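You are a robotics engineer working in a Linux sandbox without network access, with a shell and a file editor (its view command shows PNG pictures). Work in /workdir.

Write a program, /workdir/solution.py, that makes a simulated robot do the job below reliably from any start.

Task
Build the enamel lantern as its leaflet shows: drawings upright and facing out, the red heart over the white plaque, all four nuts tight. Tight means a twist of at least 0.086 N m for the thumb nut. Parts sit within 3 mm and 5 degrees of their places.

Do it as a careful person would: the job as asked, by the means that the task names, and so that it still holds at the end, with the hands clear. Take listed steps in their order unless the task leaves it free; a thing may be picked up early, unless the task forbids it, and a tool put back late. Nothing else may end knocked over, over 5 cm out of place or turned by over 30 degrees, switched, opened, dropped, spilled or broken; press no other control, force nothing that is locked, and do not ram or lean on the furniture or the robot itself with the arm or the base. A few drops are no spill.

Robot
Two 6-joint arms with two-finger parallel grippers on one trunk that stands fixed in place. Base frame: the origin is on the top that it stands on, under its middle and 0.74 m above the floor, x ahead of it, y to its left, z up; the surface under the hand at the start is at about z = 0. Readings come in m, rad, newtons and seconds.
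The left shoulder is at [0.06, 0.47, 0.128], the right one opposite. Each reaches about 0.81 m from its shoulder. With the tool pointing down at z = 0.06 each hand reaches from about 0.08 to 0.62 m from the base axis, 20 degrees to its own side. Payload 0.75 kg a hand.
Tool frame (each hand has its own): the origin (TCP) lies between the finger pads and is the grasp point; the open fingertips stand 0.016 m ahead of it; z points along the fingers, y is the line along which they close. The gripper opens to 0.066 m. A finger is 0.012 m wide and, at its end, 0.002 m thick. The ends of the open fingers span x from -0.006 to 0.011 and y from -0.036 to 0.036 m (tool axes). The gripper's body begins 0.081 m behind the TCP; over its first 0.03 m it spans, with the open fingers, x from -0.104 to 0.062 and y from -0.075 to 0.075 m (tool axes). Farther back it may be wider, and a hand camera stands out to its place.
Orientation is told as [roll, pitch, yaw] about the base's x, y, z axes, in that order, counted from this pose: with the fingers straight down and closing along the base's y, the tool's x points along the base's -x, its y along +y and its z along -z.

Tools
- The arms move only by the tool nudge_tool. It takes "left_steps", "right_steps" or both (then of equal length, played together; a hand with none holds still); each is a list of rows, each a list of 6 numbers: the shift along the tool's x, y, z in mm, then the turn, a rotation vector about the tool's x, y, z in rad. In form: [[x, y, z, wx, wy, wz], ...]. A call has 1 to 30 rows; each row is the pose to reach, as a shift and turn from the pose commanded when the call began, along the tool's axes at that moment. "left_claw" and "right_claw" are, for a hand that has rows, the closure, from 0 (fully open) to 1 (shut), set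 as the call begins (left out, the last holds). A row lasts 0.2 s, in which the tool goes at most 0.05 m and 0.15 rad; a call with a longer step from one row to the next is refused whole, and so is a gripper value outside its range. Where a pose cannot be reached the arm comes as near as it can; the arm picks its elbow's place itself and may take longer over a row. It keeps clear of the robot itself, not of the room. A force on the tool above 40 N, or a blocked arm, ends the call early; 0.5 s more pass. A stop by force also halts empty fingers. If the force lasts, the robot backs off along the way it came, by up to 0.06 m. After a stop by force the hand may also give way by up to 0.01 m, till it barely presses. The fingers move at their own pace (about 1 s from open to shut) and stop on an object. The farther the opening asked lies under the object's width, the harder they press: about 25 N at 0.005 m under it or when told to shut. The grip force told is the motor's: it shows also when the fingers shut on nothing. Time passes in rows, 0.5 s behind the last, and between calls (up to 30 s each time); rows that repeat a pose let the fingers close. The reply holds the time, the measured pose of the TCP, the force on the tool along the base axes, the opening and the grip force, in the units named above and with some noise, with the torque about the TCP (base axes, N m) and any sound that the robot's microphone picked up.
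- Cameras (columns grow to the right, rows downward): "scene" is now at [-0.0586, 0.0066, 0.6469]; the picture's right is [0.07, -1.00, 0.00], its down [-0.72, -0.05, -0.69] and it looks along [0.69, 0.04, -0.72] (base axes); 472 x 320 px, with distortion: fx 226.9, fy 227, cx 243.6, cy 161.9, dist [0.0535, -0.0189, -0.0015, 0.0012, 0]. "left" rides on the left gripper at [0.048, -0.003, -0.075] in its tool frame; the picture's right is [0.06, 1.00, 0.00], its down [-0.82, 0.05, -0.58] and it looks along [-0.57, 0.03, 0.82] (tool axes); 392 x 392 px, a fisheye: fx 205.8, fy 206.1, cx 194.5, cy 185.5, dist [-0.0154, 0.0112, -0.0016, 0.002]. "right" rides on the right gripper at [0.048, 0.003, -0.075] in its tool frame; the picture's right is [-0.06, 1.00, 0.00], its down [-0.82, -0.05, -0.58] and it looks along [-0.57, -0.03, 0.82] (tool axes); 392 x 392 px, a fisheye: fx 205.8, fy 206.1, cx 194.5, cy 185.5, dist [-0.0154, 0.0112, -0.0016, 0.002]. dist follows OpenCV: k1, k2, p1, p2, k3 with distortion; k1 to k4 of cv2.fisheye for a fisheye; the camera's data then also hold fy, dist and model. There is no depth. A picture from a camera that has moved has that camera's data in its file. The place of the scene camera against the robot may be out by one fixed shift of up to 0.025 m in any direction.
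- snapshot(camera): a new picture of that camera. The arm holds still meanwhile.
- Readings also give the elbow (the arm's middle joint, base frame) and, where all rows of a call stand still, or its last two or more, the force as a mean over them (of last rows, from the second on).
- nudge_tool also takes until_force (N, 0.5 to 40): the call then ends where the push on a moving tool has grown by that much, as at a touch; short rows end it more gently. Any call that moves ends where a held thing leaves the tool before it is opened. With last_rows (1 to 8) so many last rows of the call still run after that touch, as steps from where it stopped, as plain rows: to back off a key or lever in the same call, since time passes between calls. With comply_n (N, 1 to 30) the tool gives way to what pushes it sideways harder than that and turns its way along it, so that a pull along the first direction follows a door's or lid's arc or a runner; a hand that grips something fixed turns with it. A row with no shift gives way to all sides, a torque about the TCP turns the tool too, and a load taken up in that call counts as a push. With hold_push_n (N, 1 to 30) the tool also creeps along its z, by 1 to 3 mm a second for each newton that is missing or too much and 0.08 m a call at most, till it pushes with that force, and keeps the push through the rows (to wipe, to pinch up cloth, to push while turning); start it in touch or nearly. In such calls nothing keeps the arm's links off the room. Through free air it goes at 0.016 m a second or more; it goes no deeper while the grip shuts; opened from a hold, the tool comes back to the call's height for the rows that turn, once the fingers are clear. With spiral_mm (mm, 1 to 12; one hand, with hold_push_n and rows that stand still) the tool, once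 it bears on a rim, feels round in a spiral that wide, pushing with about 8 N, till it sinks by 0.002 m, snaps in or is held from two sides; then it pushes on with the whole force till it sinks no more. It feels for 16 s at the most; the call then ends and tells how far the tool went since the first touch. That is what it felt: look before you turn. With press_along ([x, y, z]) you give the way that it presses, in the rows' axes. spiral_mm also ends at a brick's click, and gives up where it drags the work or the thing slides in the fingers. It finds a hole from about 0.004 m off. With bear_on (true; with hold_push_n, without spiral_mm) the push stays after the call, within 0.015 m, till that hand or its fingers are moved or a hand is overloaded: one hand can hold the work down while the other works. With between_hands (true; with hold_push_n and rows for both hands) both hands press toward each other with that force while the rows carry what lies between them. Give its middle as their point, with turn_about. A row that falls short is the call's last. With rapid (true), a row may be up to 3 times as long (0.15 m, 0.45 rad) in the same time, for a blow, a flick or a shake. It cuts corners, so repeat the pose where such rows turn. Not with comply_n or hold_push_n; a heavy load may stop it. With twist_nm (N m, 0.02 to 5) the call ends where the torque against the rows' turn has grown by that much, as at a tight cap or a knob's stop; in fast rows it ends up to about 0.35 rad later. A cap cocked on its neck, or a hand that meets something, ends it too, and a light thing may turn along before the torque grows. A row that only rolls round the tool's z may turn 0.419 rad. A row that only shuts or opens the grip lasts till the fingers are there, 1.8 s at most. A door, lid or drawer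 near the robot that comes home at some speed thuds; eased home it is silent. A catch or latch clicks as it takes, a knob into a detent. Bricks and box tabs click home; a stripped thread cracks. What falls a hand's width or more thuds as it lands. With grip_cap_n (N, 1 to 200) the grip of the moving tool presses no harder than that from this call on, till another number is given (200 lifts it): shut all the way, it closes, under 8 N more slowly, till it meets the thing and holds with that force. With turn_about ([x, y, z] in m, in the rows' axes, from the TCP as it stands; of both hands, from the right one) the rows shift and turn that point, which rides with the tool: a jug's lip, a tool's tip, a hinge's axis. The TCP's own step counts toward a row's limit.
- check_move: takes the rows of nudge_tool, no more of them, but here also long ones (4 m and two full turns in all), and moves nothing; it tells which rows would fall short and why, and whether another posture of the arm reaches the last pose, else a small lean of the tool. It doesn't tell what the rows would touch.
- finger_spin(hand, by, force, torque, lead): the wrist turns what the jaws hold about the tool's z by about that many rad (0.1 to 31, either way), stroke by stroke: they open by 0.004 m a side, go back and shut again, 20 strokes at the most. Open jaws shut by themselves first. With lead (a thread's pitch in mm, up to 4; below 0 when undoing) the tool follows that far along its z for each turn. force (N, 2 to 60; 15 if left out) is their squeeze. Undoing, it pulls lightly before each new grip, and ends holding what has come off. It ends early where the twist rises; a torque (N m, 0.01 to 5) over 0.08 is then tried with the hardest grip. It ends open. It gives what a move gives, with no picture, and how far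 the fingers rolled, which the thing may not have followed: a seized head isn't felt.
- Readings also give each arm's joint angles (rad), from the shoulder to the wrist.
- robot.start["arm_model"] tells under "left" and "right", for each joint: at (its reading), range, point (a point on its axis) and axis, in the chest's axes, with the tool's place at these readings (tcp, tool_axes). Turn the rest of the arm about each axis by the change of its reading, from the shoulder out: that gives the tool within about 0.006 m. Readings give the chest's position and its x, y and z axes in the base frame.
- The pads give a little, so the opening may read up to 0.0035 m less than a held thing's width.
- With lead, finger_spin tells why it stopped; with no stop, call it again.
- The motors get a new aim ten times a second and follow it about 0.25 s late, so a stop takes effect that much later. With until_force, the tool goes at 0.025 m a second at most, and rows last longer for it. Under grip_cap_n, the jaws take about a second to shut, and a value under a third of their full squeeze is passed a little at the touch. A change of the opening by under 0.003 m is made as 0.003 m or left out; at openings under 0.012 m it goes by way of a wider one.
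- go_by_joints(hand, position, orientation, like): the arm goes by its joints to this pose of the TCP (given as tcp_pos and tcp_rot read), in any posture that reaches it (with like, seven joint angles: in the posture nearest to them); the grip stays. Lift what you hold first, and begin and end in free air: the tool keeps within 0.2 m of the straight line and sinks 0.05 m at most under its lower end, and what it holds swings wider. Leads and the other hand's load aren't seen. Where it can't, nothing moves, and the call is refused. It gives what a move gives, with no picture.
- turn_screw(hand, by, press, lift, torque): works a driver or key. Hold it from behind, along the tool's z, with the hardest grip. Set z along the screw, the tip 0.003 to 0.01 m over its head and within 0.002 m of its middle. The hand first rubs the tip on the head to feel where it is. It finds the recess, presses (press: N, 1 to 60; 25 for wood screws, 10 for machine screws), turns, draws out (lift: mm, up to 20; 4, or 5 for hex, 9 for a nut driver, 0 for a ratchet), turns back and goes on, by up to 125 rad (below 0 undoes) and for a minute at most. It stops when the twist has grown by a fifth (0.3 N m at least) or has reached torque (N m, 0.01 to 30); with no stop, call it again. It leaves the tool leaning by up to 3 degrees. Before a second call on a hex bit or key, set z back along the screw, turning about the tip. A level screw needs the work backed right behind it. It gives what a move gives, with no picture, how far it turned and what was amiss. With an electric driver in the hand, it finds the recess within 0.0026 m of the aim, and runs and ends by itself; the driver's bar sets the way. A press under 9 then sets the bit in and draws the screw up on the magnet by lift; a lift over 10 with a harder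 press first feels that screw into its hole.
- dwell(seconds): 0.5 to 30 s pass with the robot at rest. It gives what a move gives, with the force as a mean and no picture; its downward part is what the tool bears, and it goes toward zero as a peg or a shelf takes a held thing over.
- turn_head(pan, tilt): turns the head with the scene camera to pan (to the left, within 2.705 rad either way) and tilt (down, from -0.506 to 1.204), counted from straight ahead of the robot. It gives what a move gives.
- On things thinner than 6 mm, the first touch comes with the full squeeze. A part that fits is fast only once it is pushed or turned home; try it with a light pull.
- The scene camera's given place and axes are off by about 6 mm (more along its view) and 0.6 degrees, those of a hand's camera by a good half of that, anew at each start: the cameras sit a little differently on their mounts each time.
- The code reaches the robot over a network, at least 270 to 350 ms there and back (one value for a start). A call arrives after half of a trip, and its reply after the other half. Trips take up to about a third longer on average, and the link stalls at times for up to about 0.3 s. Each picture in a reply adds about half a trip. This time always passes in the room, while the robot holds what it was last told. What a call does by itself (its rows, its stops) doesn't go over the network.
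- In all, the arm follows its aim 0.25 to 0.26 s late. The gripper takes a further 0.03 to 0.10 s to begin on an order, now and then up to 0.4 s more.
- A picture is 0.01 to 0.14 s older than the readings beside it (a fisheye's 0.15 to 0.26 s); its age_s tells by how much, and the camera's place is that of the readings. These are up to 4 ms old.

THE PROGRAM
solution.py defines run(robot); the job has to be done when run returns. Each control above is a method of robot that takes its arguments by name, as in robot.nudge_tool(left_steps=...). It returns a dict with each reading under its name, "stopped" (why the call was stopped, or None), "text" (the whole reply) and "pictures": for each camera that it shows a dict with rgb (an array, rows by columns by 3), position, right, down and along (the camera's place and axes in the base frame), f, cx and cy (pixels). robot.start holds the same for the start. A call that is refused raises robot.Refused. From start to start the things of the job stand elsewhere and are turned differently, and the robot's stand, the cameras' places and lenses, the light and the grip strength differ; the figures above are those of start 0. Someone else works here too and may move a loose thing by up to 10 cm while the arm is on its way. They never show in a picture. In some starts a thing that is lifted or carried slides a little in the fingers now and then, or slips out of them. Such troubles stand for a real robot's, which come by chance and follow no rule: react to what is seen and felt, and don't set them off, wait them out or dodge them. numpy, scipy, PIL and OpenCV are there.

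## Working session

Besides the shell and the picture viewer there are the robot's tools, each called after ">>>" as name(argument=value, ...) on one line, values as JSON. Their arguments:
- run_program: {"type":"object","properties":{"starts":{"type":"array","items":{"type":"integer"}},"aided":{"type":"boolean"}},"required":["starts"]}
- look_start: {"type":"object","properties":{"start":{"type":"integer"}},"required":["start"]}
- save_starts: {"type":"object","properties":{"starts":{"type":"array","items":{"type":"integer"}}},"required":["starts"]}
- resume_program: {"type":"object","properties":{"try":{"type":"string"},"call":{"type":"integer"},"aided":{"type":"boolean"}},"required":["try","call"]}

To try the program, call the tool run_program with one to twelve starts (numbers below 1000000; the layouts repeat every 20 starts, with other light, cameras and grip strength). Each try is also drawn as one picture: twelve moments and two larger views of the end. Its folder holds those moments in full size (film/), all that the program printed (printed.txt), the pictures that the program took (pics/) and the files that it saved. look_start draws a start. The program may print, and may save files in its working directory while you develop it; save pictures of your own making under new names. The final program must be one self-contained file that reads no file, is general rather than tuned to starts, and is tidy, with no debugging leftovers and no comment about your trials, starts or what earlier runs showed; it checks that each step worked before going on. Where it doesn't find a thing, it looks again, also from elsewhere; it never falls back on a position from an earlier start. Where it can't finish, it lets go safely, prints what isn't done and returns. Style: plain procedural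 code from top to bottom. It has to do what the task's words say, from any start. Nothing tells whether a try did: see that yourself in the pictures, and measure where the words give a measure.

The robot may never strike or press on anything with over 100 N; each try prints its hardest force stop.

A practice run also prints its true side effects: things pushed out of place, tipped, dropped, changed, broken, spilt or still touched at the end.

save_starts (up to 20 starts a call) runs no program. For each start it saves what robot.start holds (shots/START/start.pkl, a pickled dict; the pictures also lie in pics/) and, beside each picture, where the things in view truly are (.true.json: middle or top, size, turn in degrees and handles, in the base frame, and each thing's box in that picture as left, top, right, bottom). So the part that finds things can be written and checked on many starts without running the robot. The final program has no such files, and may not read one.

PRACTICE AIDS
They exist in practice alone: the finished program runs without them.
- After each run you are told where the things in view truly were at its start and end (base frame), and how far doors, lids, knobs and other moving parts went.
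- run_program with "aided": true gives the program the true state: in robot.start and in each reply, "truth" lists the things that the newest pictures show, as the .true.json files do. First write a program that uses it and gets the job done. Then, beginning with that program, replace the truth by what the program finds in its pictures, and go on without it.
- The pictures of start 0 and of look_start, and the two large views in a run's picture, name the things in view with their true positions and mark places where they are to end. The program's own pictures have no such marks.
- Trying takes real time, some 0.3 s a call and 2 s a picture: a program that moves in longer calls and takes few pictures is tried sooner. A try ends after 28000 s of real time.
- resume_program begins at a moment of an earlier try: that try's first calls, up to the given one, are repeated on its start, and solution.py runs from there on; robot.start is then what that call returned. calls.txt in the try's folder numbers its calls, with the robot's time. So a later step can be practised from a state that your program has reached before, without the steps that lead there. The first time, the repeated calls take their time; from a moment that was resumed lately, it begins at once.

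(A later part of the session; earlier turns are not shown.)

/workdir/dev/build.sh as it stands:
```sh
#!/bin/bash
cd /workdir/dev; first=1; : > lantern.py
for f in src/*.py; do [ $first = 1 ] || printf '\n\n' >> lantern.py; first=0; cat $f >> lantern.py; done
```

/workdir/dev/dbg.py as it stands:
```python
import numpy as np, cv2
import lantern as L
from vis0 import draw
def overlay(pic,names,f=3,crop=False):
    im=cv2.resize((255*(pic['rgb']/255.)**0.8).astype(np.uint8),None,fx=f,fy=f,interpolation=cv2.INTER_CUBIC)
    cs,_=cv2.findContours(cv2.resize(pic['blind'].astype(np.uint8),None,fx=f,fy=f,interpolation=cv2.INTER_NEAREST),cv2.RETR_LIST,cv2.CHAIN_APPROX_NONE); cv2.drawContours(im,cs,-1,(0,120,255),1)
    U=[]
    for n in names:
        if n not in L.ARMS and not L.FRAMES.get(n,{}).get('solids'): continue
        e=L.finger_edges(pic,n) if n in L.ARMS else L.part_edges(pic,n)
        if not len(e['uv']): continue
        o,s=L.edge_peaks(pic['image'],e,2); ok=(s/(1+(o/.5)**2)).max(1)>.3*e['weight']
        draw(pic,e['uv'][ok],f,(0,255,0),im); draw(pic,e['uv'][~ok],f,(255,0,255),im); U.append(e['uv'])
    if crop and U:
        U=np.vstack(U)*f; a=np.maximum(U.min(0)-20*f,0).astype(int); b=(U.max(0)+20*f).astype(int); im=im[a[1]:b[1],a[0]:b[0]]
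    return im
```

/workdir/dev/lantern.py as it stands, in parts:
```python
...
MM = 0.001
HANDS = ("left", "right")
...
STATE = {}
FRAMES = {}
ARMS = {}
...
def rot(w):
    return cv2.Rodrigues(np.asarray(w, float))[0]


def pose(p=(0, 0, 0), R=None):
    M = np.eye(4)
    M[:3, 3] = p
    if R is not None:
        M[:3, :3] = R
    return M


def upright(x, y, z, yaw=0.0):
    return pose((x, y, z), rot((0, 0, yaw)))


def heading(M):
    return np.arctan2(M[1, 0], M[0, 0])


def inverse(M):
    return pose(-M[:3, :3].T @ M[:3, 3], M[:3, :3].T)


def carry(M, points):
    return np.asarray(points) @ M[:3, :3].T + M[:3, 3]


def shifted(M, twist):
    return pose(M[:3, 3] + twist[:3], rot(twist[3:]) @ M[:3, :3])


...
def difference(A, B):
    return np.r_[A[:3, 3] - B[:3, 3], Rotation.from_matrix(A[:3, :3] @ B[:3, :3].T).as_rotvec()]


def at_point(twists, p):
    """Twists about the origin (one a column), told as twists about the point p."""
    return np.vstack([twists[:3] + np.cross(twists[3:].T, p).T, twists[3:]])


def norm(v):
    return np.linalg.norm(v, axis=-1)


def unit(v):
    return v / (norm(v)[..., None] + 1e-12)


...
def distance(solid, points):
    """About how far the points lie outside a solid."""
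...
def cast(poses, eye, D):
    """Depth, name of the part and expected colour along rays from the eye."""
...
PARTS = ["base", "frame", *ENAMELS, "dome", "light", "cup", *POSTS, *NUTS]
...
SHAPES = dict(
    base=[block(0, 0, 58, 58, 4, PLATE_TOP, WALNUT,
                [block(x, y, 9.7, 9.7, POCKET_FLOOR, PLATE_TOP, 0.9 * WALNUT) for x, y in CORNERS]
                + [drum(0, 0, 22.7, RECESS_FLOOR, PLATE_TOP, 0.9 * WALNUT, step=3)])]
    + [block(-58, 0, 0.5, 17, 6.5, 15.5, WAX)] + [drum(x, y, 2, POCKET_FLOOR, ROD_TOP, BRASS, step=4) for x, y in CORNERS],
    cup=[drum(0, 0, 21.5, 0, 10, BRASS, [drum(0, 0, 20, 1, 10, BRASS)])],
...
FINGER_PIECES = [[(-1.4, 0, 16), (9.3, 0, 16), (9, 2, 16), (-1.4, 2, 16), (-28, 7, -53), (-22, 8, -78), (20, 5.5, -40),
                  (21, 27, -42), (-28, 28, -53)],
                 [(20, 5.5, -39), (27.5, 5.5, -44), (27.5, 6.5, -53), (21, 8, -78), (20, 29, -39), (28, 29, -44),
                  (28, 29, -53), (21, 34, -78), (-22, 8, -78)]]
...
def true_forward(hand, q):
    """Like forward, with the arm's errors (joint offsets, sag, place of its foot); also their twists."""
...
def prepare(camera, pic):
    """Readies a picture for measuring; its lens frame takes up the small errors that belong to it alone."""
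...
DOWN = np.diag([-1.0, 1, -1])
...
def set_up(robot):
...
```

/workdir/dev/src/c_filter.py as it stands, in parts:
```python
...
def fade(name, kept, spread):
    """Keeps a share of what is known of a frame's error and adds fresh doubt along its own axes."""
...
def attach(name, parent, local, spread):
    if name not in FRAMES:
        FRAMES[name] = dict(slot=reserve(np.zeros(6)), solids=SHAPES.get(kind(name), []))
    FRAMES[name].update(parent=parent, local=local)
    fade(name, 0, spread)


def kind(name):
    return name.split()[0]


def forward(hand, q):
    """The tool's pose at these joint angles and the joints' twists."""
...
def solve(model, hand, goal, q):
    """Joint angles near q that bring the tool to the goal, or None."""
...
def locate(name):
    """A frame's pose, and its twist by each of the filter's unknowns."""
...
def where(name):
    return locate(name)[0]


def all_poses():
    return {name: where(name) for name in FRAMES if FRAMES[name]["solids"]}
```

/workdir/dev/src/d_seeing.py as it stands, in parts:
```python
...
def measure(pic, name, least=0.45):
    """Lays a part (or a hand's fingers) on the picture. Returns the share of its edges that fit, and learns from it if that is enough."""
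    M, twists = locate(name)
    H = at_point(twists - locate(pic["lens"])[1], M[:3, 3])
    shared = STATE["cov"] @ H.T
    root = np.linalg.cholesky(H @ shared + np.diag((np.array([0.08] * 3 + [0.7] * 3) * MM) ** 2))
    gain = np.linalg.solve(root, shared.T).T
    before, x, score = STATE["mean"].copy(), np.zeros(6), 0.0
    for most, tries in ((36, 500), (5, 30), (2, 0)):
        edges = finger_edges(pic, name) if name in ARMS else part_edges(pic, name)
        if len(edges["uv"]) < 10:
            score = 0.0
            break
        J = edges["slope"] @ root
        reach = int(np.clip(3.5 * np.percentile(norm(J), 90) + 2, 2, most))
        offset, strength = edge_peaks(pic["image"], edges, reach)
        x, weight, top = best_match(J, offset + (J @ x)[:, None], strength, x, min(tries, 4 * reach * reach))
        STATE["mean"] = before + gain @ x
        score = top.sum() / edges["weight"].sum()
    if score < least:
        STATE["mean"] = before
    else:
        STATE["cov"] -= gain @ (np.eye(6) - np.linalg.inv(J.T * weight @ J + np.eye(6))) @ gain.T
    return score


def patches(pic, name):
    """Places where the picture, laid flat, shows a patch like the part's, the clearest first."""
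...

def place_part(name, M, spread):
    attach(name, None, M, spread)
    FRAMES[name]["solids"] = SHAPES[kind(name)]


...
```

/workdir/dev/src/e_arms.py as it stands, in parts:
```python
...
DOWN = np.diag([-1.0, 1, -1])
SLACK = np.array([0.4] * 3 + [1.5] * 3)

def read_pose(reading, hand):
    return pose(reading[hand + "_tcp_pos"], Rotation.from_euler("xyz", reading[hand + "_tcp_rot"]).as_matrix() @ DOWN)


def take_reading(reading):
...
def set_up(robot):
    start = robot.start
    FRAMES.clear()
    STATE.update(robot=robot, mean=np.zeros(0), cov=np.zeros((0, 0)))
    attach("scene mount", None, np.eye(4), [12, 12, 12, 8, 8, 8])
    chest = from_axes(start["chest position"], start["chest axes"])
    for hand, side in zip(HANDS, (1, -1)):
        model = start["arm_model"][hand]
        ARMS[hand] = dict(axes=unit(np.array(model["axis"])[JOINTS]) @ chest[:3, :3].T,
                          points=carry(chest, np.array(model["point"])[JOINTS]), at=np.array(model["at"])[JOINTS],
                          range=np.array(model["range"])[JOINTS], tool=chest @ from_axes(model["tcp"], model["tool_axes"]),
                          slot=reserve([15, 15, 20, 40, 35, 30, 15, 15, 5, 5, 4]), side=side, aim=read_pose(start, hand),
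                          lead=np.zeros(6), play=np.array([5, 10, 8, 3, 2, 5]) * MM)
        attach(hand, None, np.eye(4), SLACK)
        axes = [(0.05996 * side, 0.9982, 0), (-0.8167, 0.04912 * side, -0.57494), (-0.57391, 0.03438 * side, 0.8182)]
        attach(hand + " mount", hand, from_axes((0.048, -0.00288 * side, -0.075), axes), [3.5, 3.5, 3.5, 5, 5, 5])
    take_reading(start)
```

```bash
cd /workdir; python - <<'E'
p='dev/src/c_filter.py'; s=open(p).read()
s+='''

def relative(name, other):
    """How the filter's unknowns move one frame against another, as twists about the first one's origin."""
    M, twists = locate(name)
    return at_point(twists - locate(other)[1] if other else twists, M[:3, 3])


def observe(H, miss, spread):
    shared = STATE["cov"] @ H.T
    gain = shared @ np.linalg.inv(H @ shared + np.diag((np.array(spread) * MM) ** 2))
    STATE["mean"] += gain @ miss
    STATE["cov"] -= gain @ shared.T


def remember():
    return STATE["mean"].copy(), STATE["cov"].copy()


def recall(memory):
    STATE["mean"], STATE["cov"] = memory[0].copy(), memory[1].copy()
'''
open(p,'w').write(s)
p='dev/src/d_seeing.py'; s=open(p).read()
s=s.replace('''    M, twists = locate(name)
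    H = at_point(twists - locate(pic["lens"])[1], M[:3, 3])
''','''    H = relative(name, pic["lens"])
''')
a=s.index('def place_part')
s=s[:a]+'''def suppose(pic, name, M):
    """Sets a part down at about this pose, as seen from the picture's lens."""
    turn = [0, 0, 0] if kind(name) in ROUND else [0, 50 * (name in ENAMELS), 80]
    attach(name, None, M, [100, 100, 3 * (kind(name) in ROUND)] + turn)
    FRAMES[name]["solids"] = SHAPES[kind(name)]
    observe(relative(name, pic["lens"])[:2], np.zeros(2), [6, 6])


def find(pic, name):
    """Seeks a part anywhere in the picture, apart from where other parts are known to be. Tells whether it was found."""
    FRAMES.get(name, {}).update(solids=[])
    others = {other: M for other, M in all_poses().items() if other in PARTS}
    eye = where(pic["lens"])[:3, 3]
    least = 0.5 if kind(name) == "nut" else 0.38
    best, most = None, 0.0
    for spot, clearness in zip(*patches(pic, name)):
        middle = spot + [0, 0, LOOKS[kind(name)][1] * MM]
        nearby = unit(middle + np.r_[np.zeros((1, 3)), 0.005 * np.eye(3)[:2], -0.005 * np.eye(3)[:2]] - eye)
        if clearness < most or (cast(others, eye, nearby)[1] != "table").sum() > 2:
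            continue
        suppose(pic, name, pose(spot))
        before = remember()
        score = measure(pic, name, 0)
        if score > least and score * clearness > most:
            best, most = upright(*where(name)[:2, 3], spot[2], heading(where(name))), score * clearness
        recall(before)
        FRAMES[name]["solids"] = []
    if best is not None:
        suppose(pic, name, best)
        measure(pic, name, least)
    return best is not None


def follow_up(pic, name, loose, little, much):
    """Measures a part whose frame (loose) has shifted by a little since the last look, or perhaps by much."""
    fade(loose, 1, little)
    before = remember()
    near = measure(pic, name)
    after = remember()
    recall(before)
    fade(loose, 1, much)
    far = measure(pic, name)
    if far > max(near + 0.04, 0.45):
        return far
    recall(after)
    return near
'''
open(p,'w').write(s)

p='dev/src/e_arms.py'; s=open(p).read()
s=s.replace('''lead=np.zeros(6), play=np.array([5, 10, 8, 3, 2, 5]) * MM)''','''lag=np.c_[np.zeros(6), FRICTION], lag_cov=np.eye(2) * (FRICTION / 2)[:, None, None] ** 2, held=None)''')
s=s.replace('''SLACK = np.array''','''FRICTION = np.array([5, 11, 8, 3, 2, 5]) * MM
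SLACK = np.array''')
s+='''

def play(hand, aims, **options):
    """Runs the tool through these aims, which are poses as the motors read them. Tells whether nothing stopped it."""
    arm = ARMS[hand]
    rows = [arm["aim"]]
    for M in aims:
        start, step = rows[-1], difference(M, rows[-1])
        n = int(max(norm(step[:3]) / 0.048, norm(step[3:]) / 0.13)) + 1
        rows += [shifted(start, step * k / n) for k in range(1, n + 1)]
    for i in range(1, len(rows), 20):
        steps = [(difference(inverse(arm["aim"]) @ M, np.eye(4)) * [1000, 1000, 1000, 1, 1, 1]).tolist() for M in rows[i:i + 20]]
        reading = STATE["robot"].nudge_tool(**{hand + "_steps": steps}, **options)
        take_reading(reading)
        arm["aim"] = rows[i:i + 20][-1]
        if reading["stopped"] or any("out of reach" in key for key in reading):
            arm["aim"] = read_pose(reading, hand)
            return False
    return True


def follow(hand, path, learn=True, rest=True, **options):
    """Takes the joints along a path. Each is aimed past it by its sag and its friction, which are learnt in free air.

    With rest, the aim goes back to the middle of the friction band at the end, so that the joints do not creep on.
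    """
    arm = ARMS[hand]
    start, path = arm["q"], np.array(path)
    ways = np.clip(np.diff(np.vstack([start, path]), axis=0) / 2e-4, -1, 1)
    aims = list(path + arm["lag"][:, 0] + arm["lag"][:, 1] * ways)
    aims += [aims[-1], aims[-1], path[-1] + arm["lag"][:, 0]] if rest else []
    done = play(hand, [forward(hand, q)[0] for q in aims], **options)
    moved = min(norm(path[-1] - start), 0.5) + 0.004
    arm["lag_cov"] += np.diag([0.6, 0.06]) * (FRICTION ** 2 * moved)[:, None, None]
    for j in np.flatnonzero(np.abs(ways[-1]) == 1) if done and learn and rest else ():
        shared = arm["lag_cov"][j] @ [1, ways[-1, j]]
        gain = shared / (shared @ [1, ways[-1, j]] + (0.1 * FRICTION[j]) ** 2)
        arm["lag"][j] += gain * np.clip(path[-1, j] - arm["q"][j], -0.015, 0.015)
        arm["lag_cov"][j] -= np.outer(gain, shared)
    return done


def joints_for(hand, goal, near=None):
    """Joint angles that truly bring the tool to the goal, with room to spare at the limits, or None."""
    arm = ARMS[hand]
    if near is None:
        out = goal[:2, 3] - 0.2 * goal[:2, 2] - arm["points"][0, :2]
        waist = -arm["side"] * np.arctan2(out[1], out[0]) * arm["hand"]
        near = np.array([waist, 0.3, 1.2, 0, 1.4, 0])
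        near[5] = best_roll(hand, near, goal)
    q = solve(true_forward, hand, goal @ inverse(own_error(hand)), near)
    room = np.array([0.1, 0.1, 0.25, 0.1, 0.1, 0.12])
    return q if q is not None and (q > arm["range"][:, 0] + room).all() and (q < arm["range"][:, 1] - room).all() else None
'''
open(p,'w').write(s)
E
python - <<'E'
import pickle,numpy as np
for s in (0,9):
    st=pickle.load(open(f'/workdir/shots/{s}/start.pkl','rb'))
    for h in ('left','right'):
        m=st['arm_model'][h]; print(h,m['at'],m['range'],m['axis'],m['point'],m['tcp'],sep='\n ')
E
```

```text
left
 [0.63547, -0.15132, 0.0, 1.41948, -0.0014, 1.89194, 0.63355]
 [[-3.05433, 3.05433], [-1.81514, 1.22173], [0.0, 0.0], [0.03491, 3.10669], [-3.05433, 3.05433], [-1.8326, 2.19911], [-3.05433, 3.05433]]
 [[0.0, 0.0, -1.0], [0.5935, 0.8048, 0.0], [0.0, 0.0, 0.0], [0.5935, 0.8048, 0.0], [-0.7683, 0.5666, -0.298], [0.5932, 0.8051, 0.0014], [0.0142, -0.0122, 0.9998]]
 [[0.06, 0.47, -0.048], [0.06, 0.47, 0.0], [0.06, 0.47, 0.0], [0.071, 0.4619, 0.3056], [0.2246, 0.3486, 0.3652], [0.3015, 0.2919, 0.395], [0.3, 0.2932, 0.2902]]
 [0.2987, 0.2944, 0.1953]
right
 [1.08664, 0.53966, 0.0, 0.68138, 0.00105, 1.94203, 1.07687]
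 [[-3.05433, 3.05433], [-1.81514, 1.22173], [0.0, 0.0], [0.03491, 3.10669], [-3.05433, 3.05433], [-1.8326, 2.19911], [-3.05433, 3.05433]]
 [[0.0, 0.0, 1.0], [-0.8851, 0.4655, 0.0], [0.0, 0.0, 0.0], [-0.8851, 0.4655, 0.0], [0.4373, 0.8315, 0.3427], [-0.8852, 0.4651, 0.001], [-0.0108, -0.0185, -0.9998]]
 [[0.06, -0.47, -0.048], [0.06, -0.47, 0.0], [0.06, -0.47, 0.0], [0.1555, -0.2883, 0.2268], [0.243, -0.122, 0.2953], [0.2867, -0.0389, 0.3296], [0.2856, -0.0408, 0.2249]]
 [0.2846, -0.0426, 0.1299]
left
 [0.01902, -0.22358, 0.0, 1.46503, 0.00017, 1.91812, 0.01955]
 [[-3.05433, 3.05433], [-1.81514, 1.22173], [0.0, 0.0], [0.03491, 3.10669], [-3.05433, 3.05433], [-1.8326, 2.19911], [-3.05433, 3.05433]]
 [[0.0, 0.0, -1.0], [0.019, 0.9998, 0.0], [0.0, 0.0, 0.0], [0.019, 0.9998, 0.0], [-0.9461, 0.0179, -0.3235], [0.019, 0.9998, -0.0001], [0.0179, -0.0003, 0.9998]]
 [[0.06, 0.47, -0.048], [0.06, 0.47, 0.0], [0.06, 0.47, 0.0], [0.0516, 0.4702, 0.3058], [0.2408, 0.4666, 0.3705], [0.3354, 0.4648, 0.4028], [0.3335, 0.4648, 0.2981]]
 [0.3319, 0.4648, 0.2031]
right
 [0.00192, -0.06423, 0.0, 1.73241, -0.00192, 1.49261, 0.00244]
 [[-3.05433, 3.05433], [-1.81514, 1.22173], [0.0, 0.0], [0.03491, 3.10669], [-3.05433, 3.05433], [-1.8326, 2.19911], [-3.05433, 3.05433]]
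 [[0.0, 0.0, 1.0], [-0.0018, 1.0, 0.0], [0.0, 0.0, 0.0], [-0.0018, 1.0, 0.0], [0.9953, 0.0018, -0.0973], [-0.002, 1.0, -0.0019], [-0.0193, -0.0019, -0.9998]]
 [[0.06, -0.47, -0.048], [0.06, -0.47, 0.0], [0.06, -0.47, 0.0], [0.1002, -0.4699, 0.3032], [0.2992, -0.4696, 0.2838], [0.3988, -0.4694, 0.2741], [0.3967, -0.4696, 0.1693]]
 [0.395, -0.4698, 0.0744]
```

```bash
cd /workdir; python - <<'E'
p='dev/src/e_arms.py'; s=open(p).read()
a=s.index('def joints_for')
s=s[:a]+'''def joints_for(hand, goal, near=None):
    """Joint angles that truly bring the tool to the goal, or None where they would come too near their limits."""
    arm = ARMS[hand]
    if near is None:
        out = goal[:2, 3] - 0.2 * goal[:2, 2] - arm["points"][0, :2]
        bearing = np.arctan2(out[1], out[0])
        near = np.array([-arm["side"] * bearing, 0.3, 1.2, 0, 1.4, arm["side"] * wrapped(heading(goal @ pose(R=DOWN)) - bearing)])
    error = STATE["mean"][FRAMES[hand]["slot"]]
    q = solve(true_forward, hand, goal @ inverse(pose(error[:3], rot(error[3:]))), near)
    low, high = arm["range"].T + [[0.1, 0.1, 0.37, 0.1, 2.0, 0.08], [-0.08] * 6]
    return q if q is not None and (low < q).all() and (q < high).all() else None


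def reach(hand, goal, near=None):
    q = joints_for(hand, goal, near)
    if q is None:
        raise RuntimeError("the %s hand cannot reach %s" % (hand, goal[:3, 3].round(3)))
    return q


def glide(hand, goal, pace=0.008, **options):
    """Moves the tool along a straight line, at most this far in a row and more slowly at both ends."""
    start, path = where(hand), [ARMS[hand]["q"]]
    step = difference(goal, start)
    n = int(1.5 * max(norm(step[:3]) / pace, norm(step[3:]) / 0.1)) + 1
    for t in np.arange(1, n + 1) / n:
        path.append(reach(hand, shifted(start, step * t * t * (3 - 2 * t)), path[-1]))
    return follow(hand, path[1:], **options)


def steer(hand, goal, within=0.0007):
    """Corrects the tool's pose until it reads right."""
    for _ in range(4):
        miss = difference(goal, where(hand))
        if norm(miss[:3]) < within and norm(miss[3:]) < 12 * within:
            break
        glide(hand, goal)


def trim(hand, name, goal):
    """Brings a held part's foot over its goal and turns it right, by the wrist alone, which sticks least."""
    M, q = where(name), ARMS[hand]["q"]
    J = at_point(forward(hand, q)[1], M[:3, 3])[[0, 1, 5], 3:]
    step = np.linalg.solve(J, difference(goal, M)[[0, 1, 5]])
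    follow(hand, [q + np.r_[0, 0, 0, np.clip(np.where(np.abs(step) > [3e-4, 3e-4, 2e-3], step, 0), -0.02, 0.02)]])


def dip(hand, name, depth):
    """Lowers a held part by the shoulder alone, which at the height of the rods takes it straight down."""
    q = ARMS[hand]["q"]
    turn = -depth / at_point(forward(hand, q)[1], where(name)[:3, 3])[2, 1]
    follow(hand, [q + np.eye(6)[1] * turn * t for t in np.linspace(0, 1, int(abs(depth) / 0.002) + 2)[1:]], learn=False)


def set_opening(hand, opening, squeeze=200):
    closure = float(np.clip(1 - opening / OPEN, 0, 1))
    play(hand, [ARMS[hand]["aim"]] * 5, grip_cap_n=squeeze, **{hand + "_claw": closure})


def hand_points(opening):
    """Points on the hand's fingers, camera and body, in the tool's axes."""
    fingers = np.array([a + (b - a) * t for piece in np.array(FINGER_PIECES) for i, a in enumerate(piece) for b in piece[:i]
                        for t in np.linspace(0, 1, int(norm(b - a) / 8) + 2)]) + [0, opening / MM / 2, 0]
    body = np.mgrid[-104:63:8.3, -75:76:7.5, -111:-80:30].reshape(3, -1).T
    camera = np.mgrid[35:66:6, -18:19:6, -68:-67].reshape(3, -1).T
    return np.vstack([fingers, fingers * [1, -1, 1], body, camera]) * MM


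def clearance(points, poses):
    """The least distance from these points to the table and to the parts at these poses."""
    least = points[:, 2].min()
    for name, M in poses.items():
        near = carry(inverse(M), points[norm(points - M[:3, 3]) < 0.16])
        least = min([least] + [distance(solid, near).min() for solid in FRAMES[name]["solids"] if len(near)])
    return least


def travel(hand, goal, **options):
    """Swings the arm to the goal in an arch that is high enough for the hand and what it holds."""
    arm = ARMS[hand]
    start, end, poses = arm["q"], reach(hand, goal), all_poses()
    points = hand_points(max(arm["opening"], 0.04))
    if arm["held"]:
        M = inverse(where(hand)) @ poses.pop(arm["held"])
        points = np.vstack([points] + [carry(M, solid["edges"][:, :3]) for solid in FRAMES[arm["held"]]["solids"]])
    n = int(1.5 * np.abs((end - start) * [0.5, 0.5, 0.4, 0.35, 0.35, 0.33]).max() / 0.045) + 2
    t = np.arange(1, n + 1)[:, None] / n
    t = t * t * (3 - 2 * t)
    ends = min(clearance(carry(M, points), poses) for M in (where(hand), goal))
    for arch in np.arange(0, 0.5, 0.06):
        path = start + (end - start) * t - arch * np.eye(6)[1] * np.sin(np.pi * t) ** 0.7
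        if all(clearance(carry(true_forward(hand, q)[0], points), poses) > min(0.025, 0.8 * ends) for q in path):
            break
    if not follow(hand, path, **options):
        raise RuntimeError("the %s arm was stopped on its way" % hand)


def tool_pose(x, y, z, yaw=0.0, lean=0.0):
    """The tool pointing down and turned by yaw; with lean, its camera's side is the lower one."""
    return pose((x, y, z), rot((0, 0, yaw)) @ rot((0, -lean, 0)) @ DOWN)


def park(hand):
    x, y, _ = ARMS[hand]["points"][0]
    if norm(where(hand)[:2, 3] - [x + 0.25, y]) > 0.03:
        travel(hand, tool_pose(x + 0.25, y, 0.26), rest=False)
'''
s=s.replace("FRICTION = np","OPEN = 0.066\nFRICTION = np")
open(p,'w').write(s)
p='dev/src/a_geometry.py'; s=open(p).read()
s=s.replace('''def inverse(M):''','''def wrapped(angle):
    return (angle + np.pi) % (2 * np.pi) - np.pi


def inverse(M):''')
open(p,'w').write(s)
E
cat > dev/src/f_survey.py <<'E'
# ---------------------------------------------------------------- finding the kit

def known(name):
    return bool(FRAMES.get(name, {}).get("solids"))


def look(hand):
    """A picture from the hand's camera."""
    return picture(hand)


def survey():
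    """Finds the parts from the head, then takes the measure of both arms on the base and its neighbours."""
    for hand in HANDS:
        measure(prepare(hand, STATE["robot"].start["pictures"][hand]), hand)
    for hand in HANDS:
        park(hand)
        for opening in (0.02, OPEN):
            set_opening(hand, opening)
            measure(picture(hand), hand)
    pic = picture("scene")
    for name in PARTS:
        find(pic, name)
    for hand in HANDS:
        x, y, _ = where("base")[:3, 3]
        side = ARMS[hand]["side"]
        for dx, dy, z, yaw, lean in ((0, 0.06, 0.2, -0.9, 0.2), (0.02, 0.14, 0.16, 0.0, 0.0), (0, 0.06, 0.15, -1.57, 0.4)):
            travel(hand, tool_pose(x + dx, y + side * dy, z, side * yaw, lean))
            pic = picture(hand)
            for name in PARTS:
                if known(name):
                    measure(pic, name)
        park(hand)
E
cat > dev/src/z_run.py <<'E'
def run(robot):
    set_up(robot)
    survey()
E
cat > dev/wrap.py <<'E'
"""dev wrapper: logging, overlays, checkpoints"""
import sys,os,pickle,time,copy,glob,traceback
sys.path.insert(0,'/workdir/dev')
import numpy as np, cv2
import lantern as L
import dbg
np.set_printoptions(precision=1,suppress=True,linewidth=220)
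NM={'base':'lantern base','frame':'top frame','post':'grooved post','cup':'candle cup','light':'tea light','nut':'thumb nut','dome':'copper dome','red':'red heart panel','blue':'blue flower panel','green':'green leaf panel','yellow':'yellow star panel'}
G=dict(n=0,t=0,truth=None,pic=None,depth=0)
LOG=open('log.txt','w',buffering=1)
def log(*a): print('[%d %.0fs]'%(G['n'],G['t']),*a,file=LOG)
L.log=log
class Proxy:
    def __init__(s,r): s._r=r; s.start=r.start; s.Refused=r.Refused
    def __getattr__(s,k):
        f=getattr(s._r,k)
        def g(**kw):
            flush(); r=f(**kw); G['n']+=1; G['t']=r.get('time_s',G['t'])
            if 'truth' in r: G['truth']=r['truth']
            x=[(a,r[a]) for a in r if 'reach' in a or 'sound' in a or 'heard' in a or 'left the' in a]
            if r.get('stopped') or x: log('!!',k,r.get('stopped'),x)
            if k not in('nudge_tool','snapshot'): log(k,kw,'\n'+'\n'.join(l for l in r['text'].split('\n') if not any(w in l for w in('chest','elbow','joint angles','head pan'))))
            return r
        return g
def state(): return dict(S={k:v for k,v in L.STATE.items() if k!='robot'},F=L.FRAMES,A=L.ARMS,n=G['n'])
def restore(d,robot=None):
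    L.STATE.clear(); L.STATE.update(d['S'],robot=robot); L.FRAMES.clear(); L.FRAMES.update(d['F']); L.ARMS.clear(); L.ARMS.update(d['A']); G['n']=d['n']
    for n,f in L.FRAMES.items():
        if f['solids']: f['solids']=L.SHAPES[L.kind(n)]
def dump(obj,path):
    keep={n:f['solids'] for n,f in L.FRAMES.items()}
    for f in L.FRAMES.values(): f['solids']=[1] if f['solids'] else []
    pickle.dump(obj,open(path,'wb'))
    for n,f in L.FRAMES.items(): f['solids']=keep[n]
def flush():
    if G['pic'] is None: return
    pic,cam,sc=G['pic']; G['pic']=None
    log('pic',cam,' '.join('%s=%.2f'%(n.replace(' ',''),v) for n,v in sc.items()))
    os.makedirs('ov',exist_ok=True); dump(dict(state(),cam=cam,pic={k:v for k,v in pic.items() if k not in('image','blind','rgb')},names=list(sc)),'ov/%03d.pkl'%G['n'])
def truth_err(names):
    out=[]; B=L.where('base')
    for n in names:
        if not L.known(n) or not G['truth']: continue
        p=L.where(n)[:3,3]; c=[t for t in G['truth'] if t['name']==NM[L.kind(n)]]
        if c:
            t=min(c,key=lambda t:L.norm(p[:2]-t['centre'][:2])); out.append('%s%s'%(n.replace(' ',''),np.r_[p[:2]-t['centre'][:2],p[2]-t['foot_top_z'][0]]*1000))
    return ' '.join(out)
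_pic,_measure,_follow=L.picture,L.measure,L.follow
def picture(cam):
    p=_pic(cam); G['pic']=(p,cam,{}); return p
def measure(pic,name,*a,**k):
    s=_measure(pic,name,*a,**k)
    if G['pic'] and s>0: G['pic'][2][name]=s
    return s
def follow(hand,path,**k):
    goal=L.forward(hand,path[-1])[0]; r=_follow(hand,path,**k); a=L.ARMS[hand]; who=sys._getframe(1).f_code.co_name
    log(who,hand[0],len(path),'at',L.where(hand)[:3,3]*1000,'miss',L.difference(L.forward(hand,a['q'])[0],goal)[:3]*1000,'dq',(a['q']-path[-1])*1000,'F',np.array(L.STATE['reading'][hand+'_wrist_force']),'op %.1f'%(a['opening']*1000))
    return r
L.picture,L.measure,L.follow=picture,measure,follow
def checkpoint(tag):
    flush(); log('CHECKPOINT',tag); dump(dict(state(),tag=tag,t=G['t']),'ck_%s.pkl'%tag.replace(' ',''))
def begin(robot,resume=None):
    r=Proxy(robot); G['truth']=robot.start.get('truth')
    if resume and robot.start.get('time_s',1)>0.01: restore(pickle.load(open('/workdir/runs/'+resume,'rb')),r)
    else: L.set_up(r)
    return r
E
cat > solution.py <<'E'
import sys; sys.path.insert(0,'/workdir/dev')
from wrap import *
def run(robot):
    r=begin(robot); t0=time.process_time()
    try:
        L.survey(); checkpoint('survey'); log(truth_err(L.PARTS))
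        for h in L.HANDS: log(h,L.STATE['mean'][L.ARMS[h]['slot']]*1000,L.ARMS[h]['lag'].T*1000)
        log('cpu',time.process_time()-t0)
    except Exception: log(traceback.format_exc())
    flush()
E
bash dev/build.sh; python -c "
import sys; sys.path.insert(0,'dev'); import lantern as L; print(len(L.hand_points(0.04)))"
```

```text
1958
```

>>> run_program(starts=[0,9], aided=true)

```text
start 0: the program ran to its end; ended at 74 s after 31 calls; force stops 0; side effects: none; picture: runs/007_start0/film.png
truly, at the start (base frame, m): lantern base middle [0.33, 0.01, 0.057], turned -90.0 degrees; candle cup middle [0.35, 0.135, 0.011], turned 90.0 degrees; tea light middle [0.355, 0.215, 0.015], turned 90.0 degrees; grooved post middle [0.44, 0.125, 0.058], turned -90.0 degrees; grooved post middle [0.44, 0.185, 0.058], turned -90.0 degrees; grooved post middle [0.44, 0.245, 0.058], turned -90.0 degrees; grooved post middle [0.44, 0.305, 0.058], turned -90.0 degrees; red heart panel middle [0.449, -0.23, 0.045], turned -90.0 degrees; yellow star panel middle [0.383, -0.13, 0.045], turned -90.0 degrees; green leaf panel middle [0.383, -0.23, 0.045], turned -90.0 degrees; blue flower panel middle [0.449, -0.13, 0.045], turned -90.0 degrees; top frame middle [0.28, -0.175, 0.019], turned -90.0 degrees; copper dome middle [0.35, 0.3, 0.024], turned 90.0 degrees; thumb nut middle [0.265, 0.125, 0.014], turned 90.0 degrees; thumb nut middle [0.265, 0.185, 0.014], turned 90.0 degrees; thumb nut middle [0.265, 0.245, 0.014], turned 90.0 degrees
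truly, at the end (base frame, m): lantern base middle [0.33, 0.01, 0.057], turned -90.0 degrees; candle cup middle [0.35, 0.135, 0.011], turned 90.0 degrees; tea light middle [0.355, 0.215, 0.015], turned 90.0 degrees; grooved post middle [0.44, 0.125, 0.058], turned -90.0 degrees; grooved post middle [0.44, 0.185, 0.058], turned -90.0 degrees; grooved post middle [0.44, 0.245, 0.058], turned -90.0 degrees; grooved post middle [0.44, 0.305, 0.058], turned -90.0 degrees; red heart panel middle [0.449, -0.23, 0.045], turned -90.0 degrees; yellow star panel middle [0.383, -0.13, 0.045], turned -90.0 degrees; green leaf panel middle [0.383, -0.23, 0.045], turned -90.0 degrees; blue flower panel middle [0.449, -0.13, 0.045], turned -90.0 degrees; top frame middle [0.28, -0.175, 0.019], turned -90.0 degrees; copper dome middle [0.35, 0.3, 0.024], turned 90.0 degrees; thumb nut middle [0.265, 0.125, 0.014], turned 90.0 degrees; thumb nut middle [0.265, 0.185, 0.014], turned 90.0 degrees; thumb nut middle [0.265, 0.245, 0.014], turned 90.0 degrees

start 9: the program ran to its end; ended at 70 s after 30 calls; force stops 0; side effects: none; picture: runs/007_start9/film.png
truly, at the start (base frame, m): lantern base middle [0.18, 0.01, 0.057], turned -90.0 degrees; candle cup middle [0.218, 0.141, 0.011], turned -151.0 degrees; tea light middle [0.205, 0.215, 0.015], turned 90.0 degrees; grooved post middle [0.29, 0.125, 0.058], turned -90.0 degrees; grooved post middle [0.29, 0.185, 0.058], turned -90.0 degrees; grooved post middle [0.29, 0.245, 0.058], turned -90.0 degrees; grooved post middle [0.29, 0.305, 0.058], turned -90.0 degrees; red heart panel middle [0.299, -0.23, 0.045], turned -90.0 degrees; yellow star panel middle [0.233, -0.13, 0.045], turned -90.0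 degrees; green leaf panel middle [0.233, -0.23, 0.045], turned -90.0 degrees; blue flower panel middle [0.299, -0.13, 0.045], turned -90.0 degrees; top frame middle [0.13, -0.175, 0.019], turned -90.0 degrees; copper dome middle [0.304, 0.395, 0.018], turned 147.0 degrees; thumb nut middle [0.115, 0.125, 0.014], turned 90.0 degrees; thumb nut middle [0.115, 0.185, 0.014], turned 90.0 degrees; thumb nut middle [0.115, 0.245, 0.014], turned 90.0 degrees
truly, at the end (base frame, m): lantern base middle [0.18, 0.01, 0.057], turned -90.0 degrees; candle cup middle [0.218, 0.141, 0.011], turned -151.0 degrees; tea light middle [0.205, 0.215, 0.015], turned 90.0 degrees; grooved post middle [0.29, 0.125, 0.058], turned -90.0 degrees; grooved post middle [0.29, 0.185, 0.058], turned -90.0 degrees; grooved post middle [0.29, 0.245, 0.058], turned -90.0 degrees; grooved post middle [0.29, 0.305, 0.058], turned -90.0 degrees; red heart panel middle [0.299, -0.23, 0.045], turned -90.0 degrees; yellow star panel middle [0.233, -0.13, 0.045], turned -90.0 degrees; green leaf panel middle [0.233, -0.23, 0.045], turned -90.0 degrees; blue flower panel middle [0.299, -0.13, 0.045], turned -90.0 degrees; top frame middle [0.13, -0.175, 0.019], turned -90.0 degrees; copper dome middle [0.304, 0.395, 0.018], turned 147.0 degrees; thumb nut middle [0.115, 0.125, 0.014], turned 90.0 degrees; thumb nut middle [0.115, 0.185, 0.014], turned 90.0 degrees; thumb nut middle [0.115, 0.245, 0.014], turned 90.0 degrees
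```

```bash
cd /workdir; cat runs/007_start0/log.txt; cat runs/007_start9/log.txt | cut -c1-260; head -12 runs/007_start0/calls.txt | cut -c1-200; ls runs/007_start0/pics runs/007_start0/ov
```

```text
[1 3s] travel l 12 at [308.9 469.5 259.6] miss [-1.  -0.6 -0.4] dq [-1.6 -1.4  2.6  5.   1.9 -1.1] F [ 3.7 -0.5  3.1] op 65.9
[3 6s] pic left left=0.89
[5 9s] pic left left=0.87
[6 14s] travel r 20 at [ 308.1 -471.6  257. ] miss [-1.8 -1.7 -3. ] dq [-23.6  -3.3  13.   20.9  -4.1 -23.6] F [4.4 0.1 0.9] op 65.9
[8 17s] pic right right=0.92
[10 20s] pic right right=0.92
[11 20s] pic scene base=0.60 frame=0.68 red=0.68 yellow=0.76 blue=0.61 green=0.65 dome=0.50 light=0.69 cup=0.63 post1=0.60 post2=0.54 post3=0.50 post4=0.48 nut1=0.78 nut2=0.72 nut3=0.72 nut4=0.42
[13 29s] travel l 18 at [323.9  73.7 196.2] miss [ 2.  -1.1 -3.8] dq [  1.4  17.4 -14.4  -9.   10.9   2.4] F [ 2.2 -2.9  2. ] op 65.4
[14 29s] pic left base=0.62 frame=0.49 red=0.32 yellow=0.56 blue=0.57 green=0.53 light=0.70 cup=0.44 post1=0.61 post2=0.57 nut3=0.77
[15 34s] travel l 10 at [340.2 154.4 158.2] miss [-1.7 -0.4 -1.7] dq [ 2.8 -0.5  6.6  1.9 -4.  -0.8] F [ 3.  -2.2  0.4] op 65.4
[16 34s] pic left base=0.64 yellow=0.61 dome=0.47 light=0.68 cup=0.44 post1=0.54 post2=0.40 post4=0.61 nut1=0.37 nut2=0.33 nut3=0.42
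[18 42s] travel l 20 at [323.1  74.6 150. ] miss [ 1.2 -0.1  0.1] dq [-1.7  0.1  0.2  0.8 -4.3 -1. ] F [ 2.5 -3.3  0.1] op 65.4
[19 42s] pic left base=0.63 frame=0.54 red=0.33 yellow=0.48 blue=0.45 green=0.48 cup=0.46 post1=0.83 nut3=0.78
[21 48s] travel l 16 at [308.2 469.1 261.5] miss [-1.8 -0.9  1.4] dq [-9.2 -8.5  3.2 16.   1.3 -9.9] F [ 4.3 -0.6  1.9] op 65.4
[23 55s] travel r 19 at [331.9 -46.4 199. ] miss [-0.9 -0.3 -1. ] dq [ 1.2 -2.1  6.5  0.1 -3.4  0.2] F [0.1 0.5 0.2] op 65.7
[24 55s] pic right base=0.73 frame=0.34 red=0.45 yellow=0.64 blue=0.70 green=0.56 cup=0.53 post1=0.54 post2=0.49 post3=0.35 post4=0.33 nut2=0.42 nut3=0.66
[25 59s] travel r 10 at [ 351.7 -126.1  158.1] miss [-1.1 -0.  -1.9] dq [-1.2  2.8  2.1  6.9  1.2 -0.2] F [-2.9 -2.8 -1.3] op 65.7
[26 59s] pic right base=0.72 frame=0.42 red=0.51 yellow=0.65 blue=0.70 green=0.65 cup=0.65 post1=0.58 post2=0.63
[28 66s] travel r 19 at [334.2 -46.4 150.4] miss [ 1.4 -0.3  0.5] dq [-2.  -0.4 -0.5 -1.4 -2.2 -5. ] F [1.8 1.7 0.3] op 65.7
[29 66s] pic right base=0.69 yellow=0.75 blue=0.71 dome=0.51 light=0.52 cup=0.62 post1=0.38 post2=0.36 post3=0.39 post4=0.31 nut1=0.54 nut2=0.55 nut3=0.56
[31 73s] travel r 17 at [ 308.4 -471.   259.2] miss [-1.8 -1.3 -0.8] dq [-19.6  -8.7   9.4  18.   -5.4 -22.3] F [2.9 0.4 2.1] op 65.7
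[31 73s] CHECKPOINT survey
[31 73s] base[-1.   3.6 -0. ] frame[-0.8  3.9  0. ] red[2.  3.2 0. ] yellow[-0.9  4.   0. ] blue[-2.   3.9  0. ] green[-1.1  4.3  0. ] dome[-1.7  5.3 -1.2] light[-1.1  4.4  3.2] cup[-0.8  4.2 -0.7] post1[-0.9  4.7  0. ] post2[-1.4  4.7  0. ] post3[-0.6  5.9  0. ] post4[-0.8  4.9  0. ] nut1[-1.8  3.7  0.3] nut2[-1.3  3.7  0.4] nut3[-1.4  3.5  0.7]
[31 73s] left [ 22.5  -2.2   6.4 -70.5 -38.3 -28.7  -9.1 -13.3  -6.4   0.3   1.9] [[ -1.6 -10.6   6.3   4.7  -2.4  -0.4]
 [  6.2   6.9   1.6  -0.2   5.2   4.1]]
[31 73s] right [-14.5   4.9  -1.6  39.9  17.5  19.3  -1.4  -1.2   4.2   0.5   2.4] [[ 1.3  0.2 -5.5 -5.3  3.3  3. ]
 [ 4.8 12.6  8.9  4.2  0.   3. ]]
[31 73s] cpu 3.914061141
[2 2s] pic left left=0.94
[4 5s] pic left left=0.94
[5 8s] travel r 6 at [ 309.4 -470.   259.8] miss [-0.7 -0.  -0.2] dq [ 1.6 -5.6  5.4 -2.  -4.7  3.4] F [2.9 0.4 1.9] op 66.0
[7 11s] pic right right=0.89
[9 14s] pic right right=0.92
[10 14s] pic scene base=0.50 frame=0.53 red=0.50 yellow=0.48 blue=0.63 green=0.63 dome=0.54 light=0.71 cup=0.56 post1=0.51 post2=0.51 post3=0.51 post4=0.39 nut1=0.74 nut2=0.74 nut3=0.68 nut4=0.67
[12 25s] travel l 24 at [159.9  66.3 189.8] miss [  1.1   1.8 -10.2] dq [  5.   16.2  11.4 -18.1   0.9   8.2] F [ 0.   0.3 -0.9] op 66.0
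[13 25s] pic left base=0.62 frame=0.71 red=0.22 yellow=0.29 blue=0.50 green=0.60 light=0.16 cup=0.59 post3=0.75 post4=0.51 nut4=0.40
[14 30s] travel l 9 at [180.8 143.9 160.1] miss [ 1.9 -0.6  0.1] dq [-1.3  3.7 -4.7 -5.8  0.6 -2.4] F [ 0.4 -1.9 -0.3] op 66.0
[15 30s] pic left base=0.70 yellow=0.18 light=0.72 cup=0.43 post2=0.62 post3=0.59 post4=0.14 nut1=0.56 nut2=0.50 nut3=0.56 nut4=0.61
[17 37s] travel l 19 at [158.8  64.7 150.6] miss [0.2 0.3 0.4] dq [ 1.4 -2.   1.  -5.4 -1.   7.3] F [ 0.2 -1.2  0. ] op 66.0
[18 37s] pic left base=0.68 frame=0.63 red=0.04 yellow=0.20 blue=0.38 green=0.56 cup=0.59
[20 44s] travel l 23 at [308.2 466.8 262.9] miss [-1.9 -3.2  2.7] dq [ -1.5 -12.6   1.5  17.7   0.5  -4.6] F [-0.2 -1.5 -3.5] op 66.0
[22 52s] travel r 24 at [180.4 -53.  191. ] miss [ 3.8 -1.1 -9. ] dq [  0.5  19.3   2.7 -21.5   4.8   6.7] F [-0.1  0.  -0.4] op 66.0
[23 52s] pic right base=0.73 frame=0.39 red=0.43 yellow=0.24 blue=0.65 green=0.72 dome=0.27 cup=0.53 post1=0.29 post2=0.37 post3=0.47 post4=0.19 nut3=0.42 nut4=0.64
[24 56s] travel r 10 at [ 196.2 -132.9  157.8] miss [-0.4 -0.9 -2.1] dq [  6.6   2.3   4.6 -12.2  -0.6   2.6] F [ 1.6  1.8 -0.7] op 66.0
[25 56s] pic right base=0.70 frame=0.40 red=0.31 yellow=0.09 blue=0.56 green=0.70 cup=0.61 post3=0.53 post4=0.11
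[27 63s] travel r 19 at [177.  -52.  148.2] miss [ 0.4 -0.  -1.8] dq [ 1.3  1.5  4.5 -5.5 -7.6  5.2] F [-0.4  2.8 -0.9] op 66.0
[28 63s] pic right base=0.69 yellow=0.10 blue=0.53 dome=0.07 light=0.53 cup=0.51 post1=0.28 post2=0.33 post3=0.40 post4=0.10 nut1=0.57 nut2=0.53 nut3=0.46 nut4=0.52
[30 70s] travel r 22 at [ 309.1 -466.8  266.7] miss [-1.1  3.1  6.8] dq [ -1.7 -17.8  -7.9  18.   -0.   -6. ] F [3.1 0.9 1.3] op 66.0
[30 70s] CHECKPOINT survey
[30 70s] base[-2.5 -1.9 -0. ] frame[-3.6 -1.7  0. ] red[ 5.4 -9.5  0. ] yellow[ -8.5 275.5   0. ] blue[-5.7 -2.5  0. ] green[-4.1 -2.   0. ] dome[-6.5 -6.9  5.7] light[-1.3 -1.7  3.1] cup[-1.5 -1.5 -1.5] post1[-1.7 -2.   0. ] post2[-1.2 -2.1  0. ] post3[-1.5 -
[30 70s] left [ 11.2 -16.8   4.4  22.3 -48.9  12.1  14.5   8.   -6.1  -3.5  -2.8] [[ -3.5 -12.1  -4.2  18.1  -0.2  -7.8]
 [  2.5   7.4   4.6   0.7   1.8   5.2]]
[30 70s] right [ 2.6 -3.9  2.3  5.9  6.6 -9.   6.9  2.4  0.3 -0.9  0.6] [[ -5.3 -12.1  -8.6  23.    2.4 -10.2]
 [  7.    7.7   6.6   4.    1.5   4.9]]
[30 70s] cpu 4.916746229
1 3.2 s nudge_tool
2 5.6 s nudge_tool
3 6.0 s snapshot
4 8.7 s nudge_tool
5 9.1 s snapshot
6 14.4 s nudge_tool
7 16.9 s nudge_tool
8 17.3 s snapshot
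9 19.9 s nudge_tool
10 20.3 s snapshot
11 20.9 s snapshot
12 28.2 s nudge_tool
runs/007_start0/ov:
003.pkl
005.pkl
008.pkl
010.pkl
011.pkl
014.pkl
016.pkl
019.pkl
024.pkl
026.pkl
029.pkl

runs/007_start0/pics:
000_left.json
000_left.png
000_right.json
000_right.png
000_scene.json
000_scene.png
004_left.json
004_left.png
006_left.json
006_left.png
010_right.json
010_right.png
013_right.json
013_right.png
014_scene.json
014_scene.png
018_left.json
018_left.png
021_left.json
021_left.png
025_left.json
025_left.png
032_right.json
032_right.png
035_right.json
035_right.png
039_right.json
039_right.png
```

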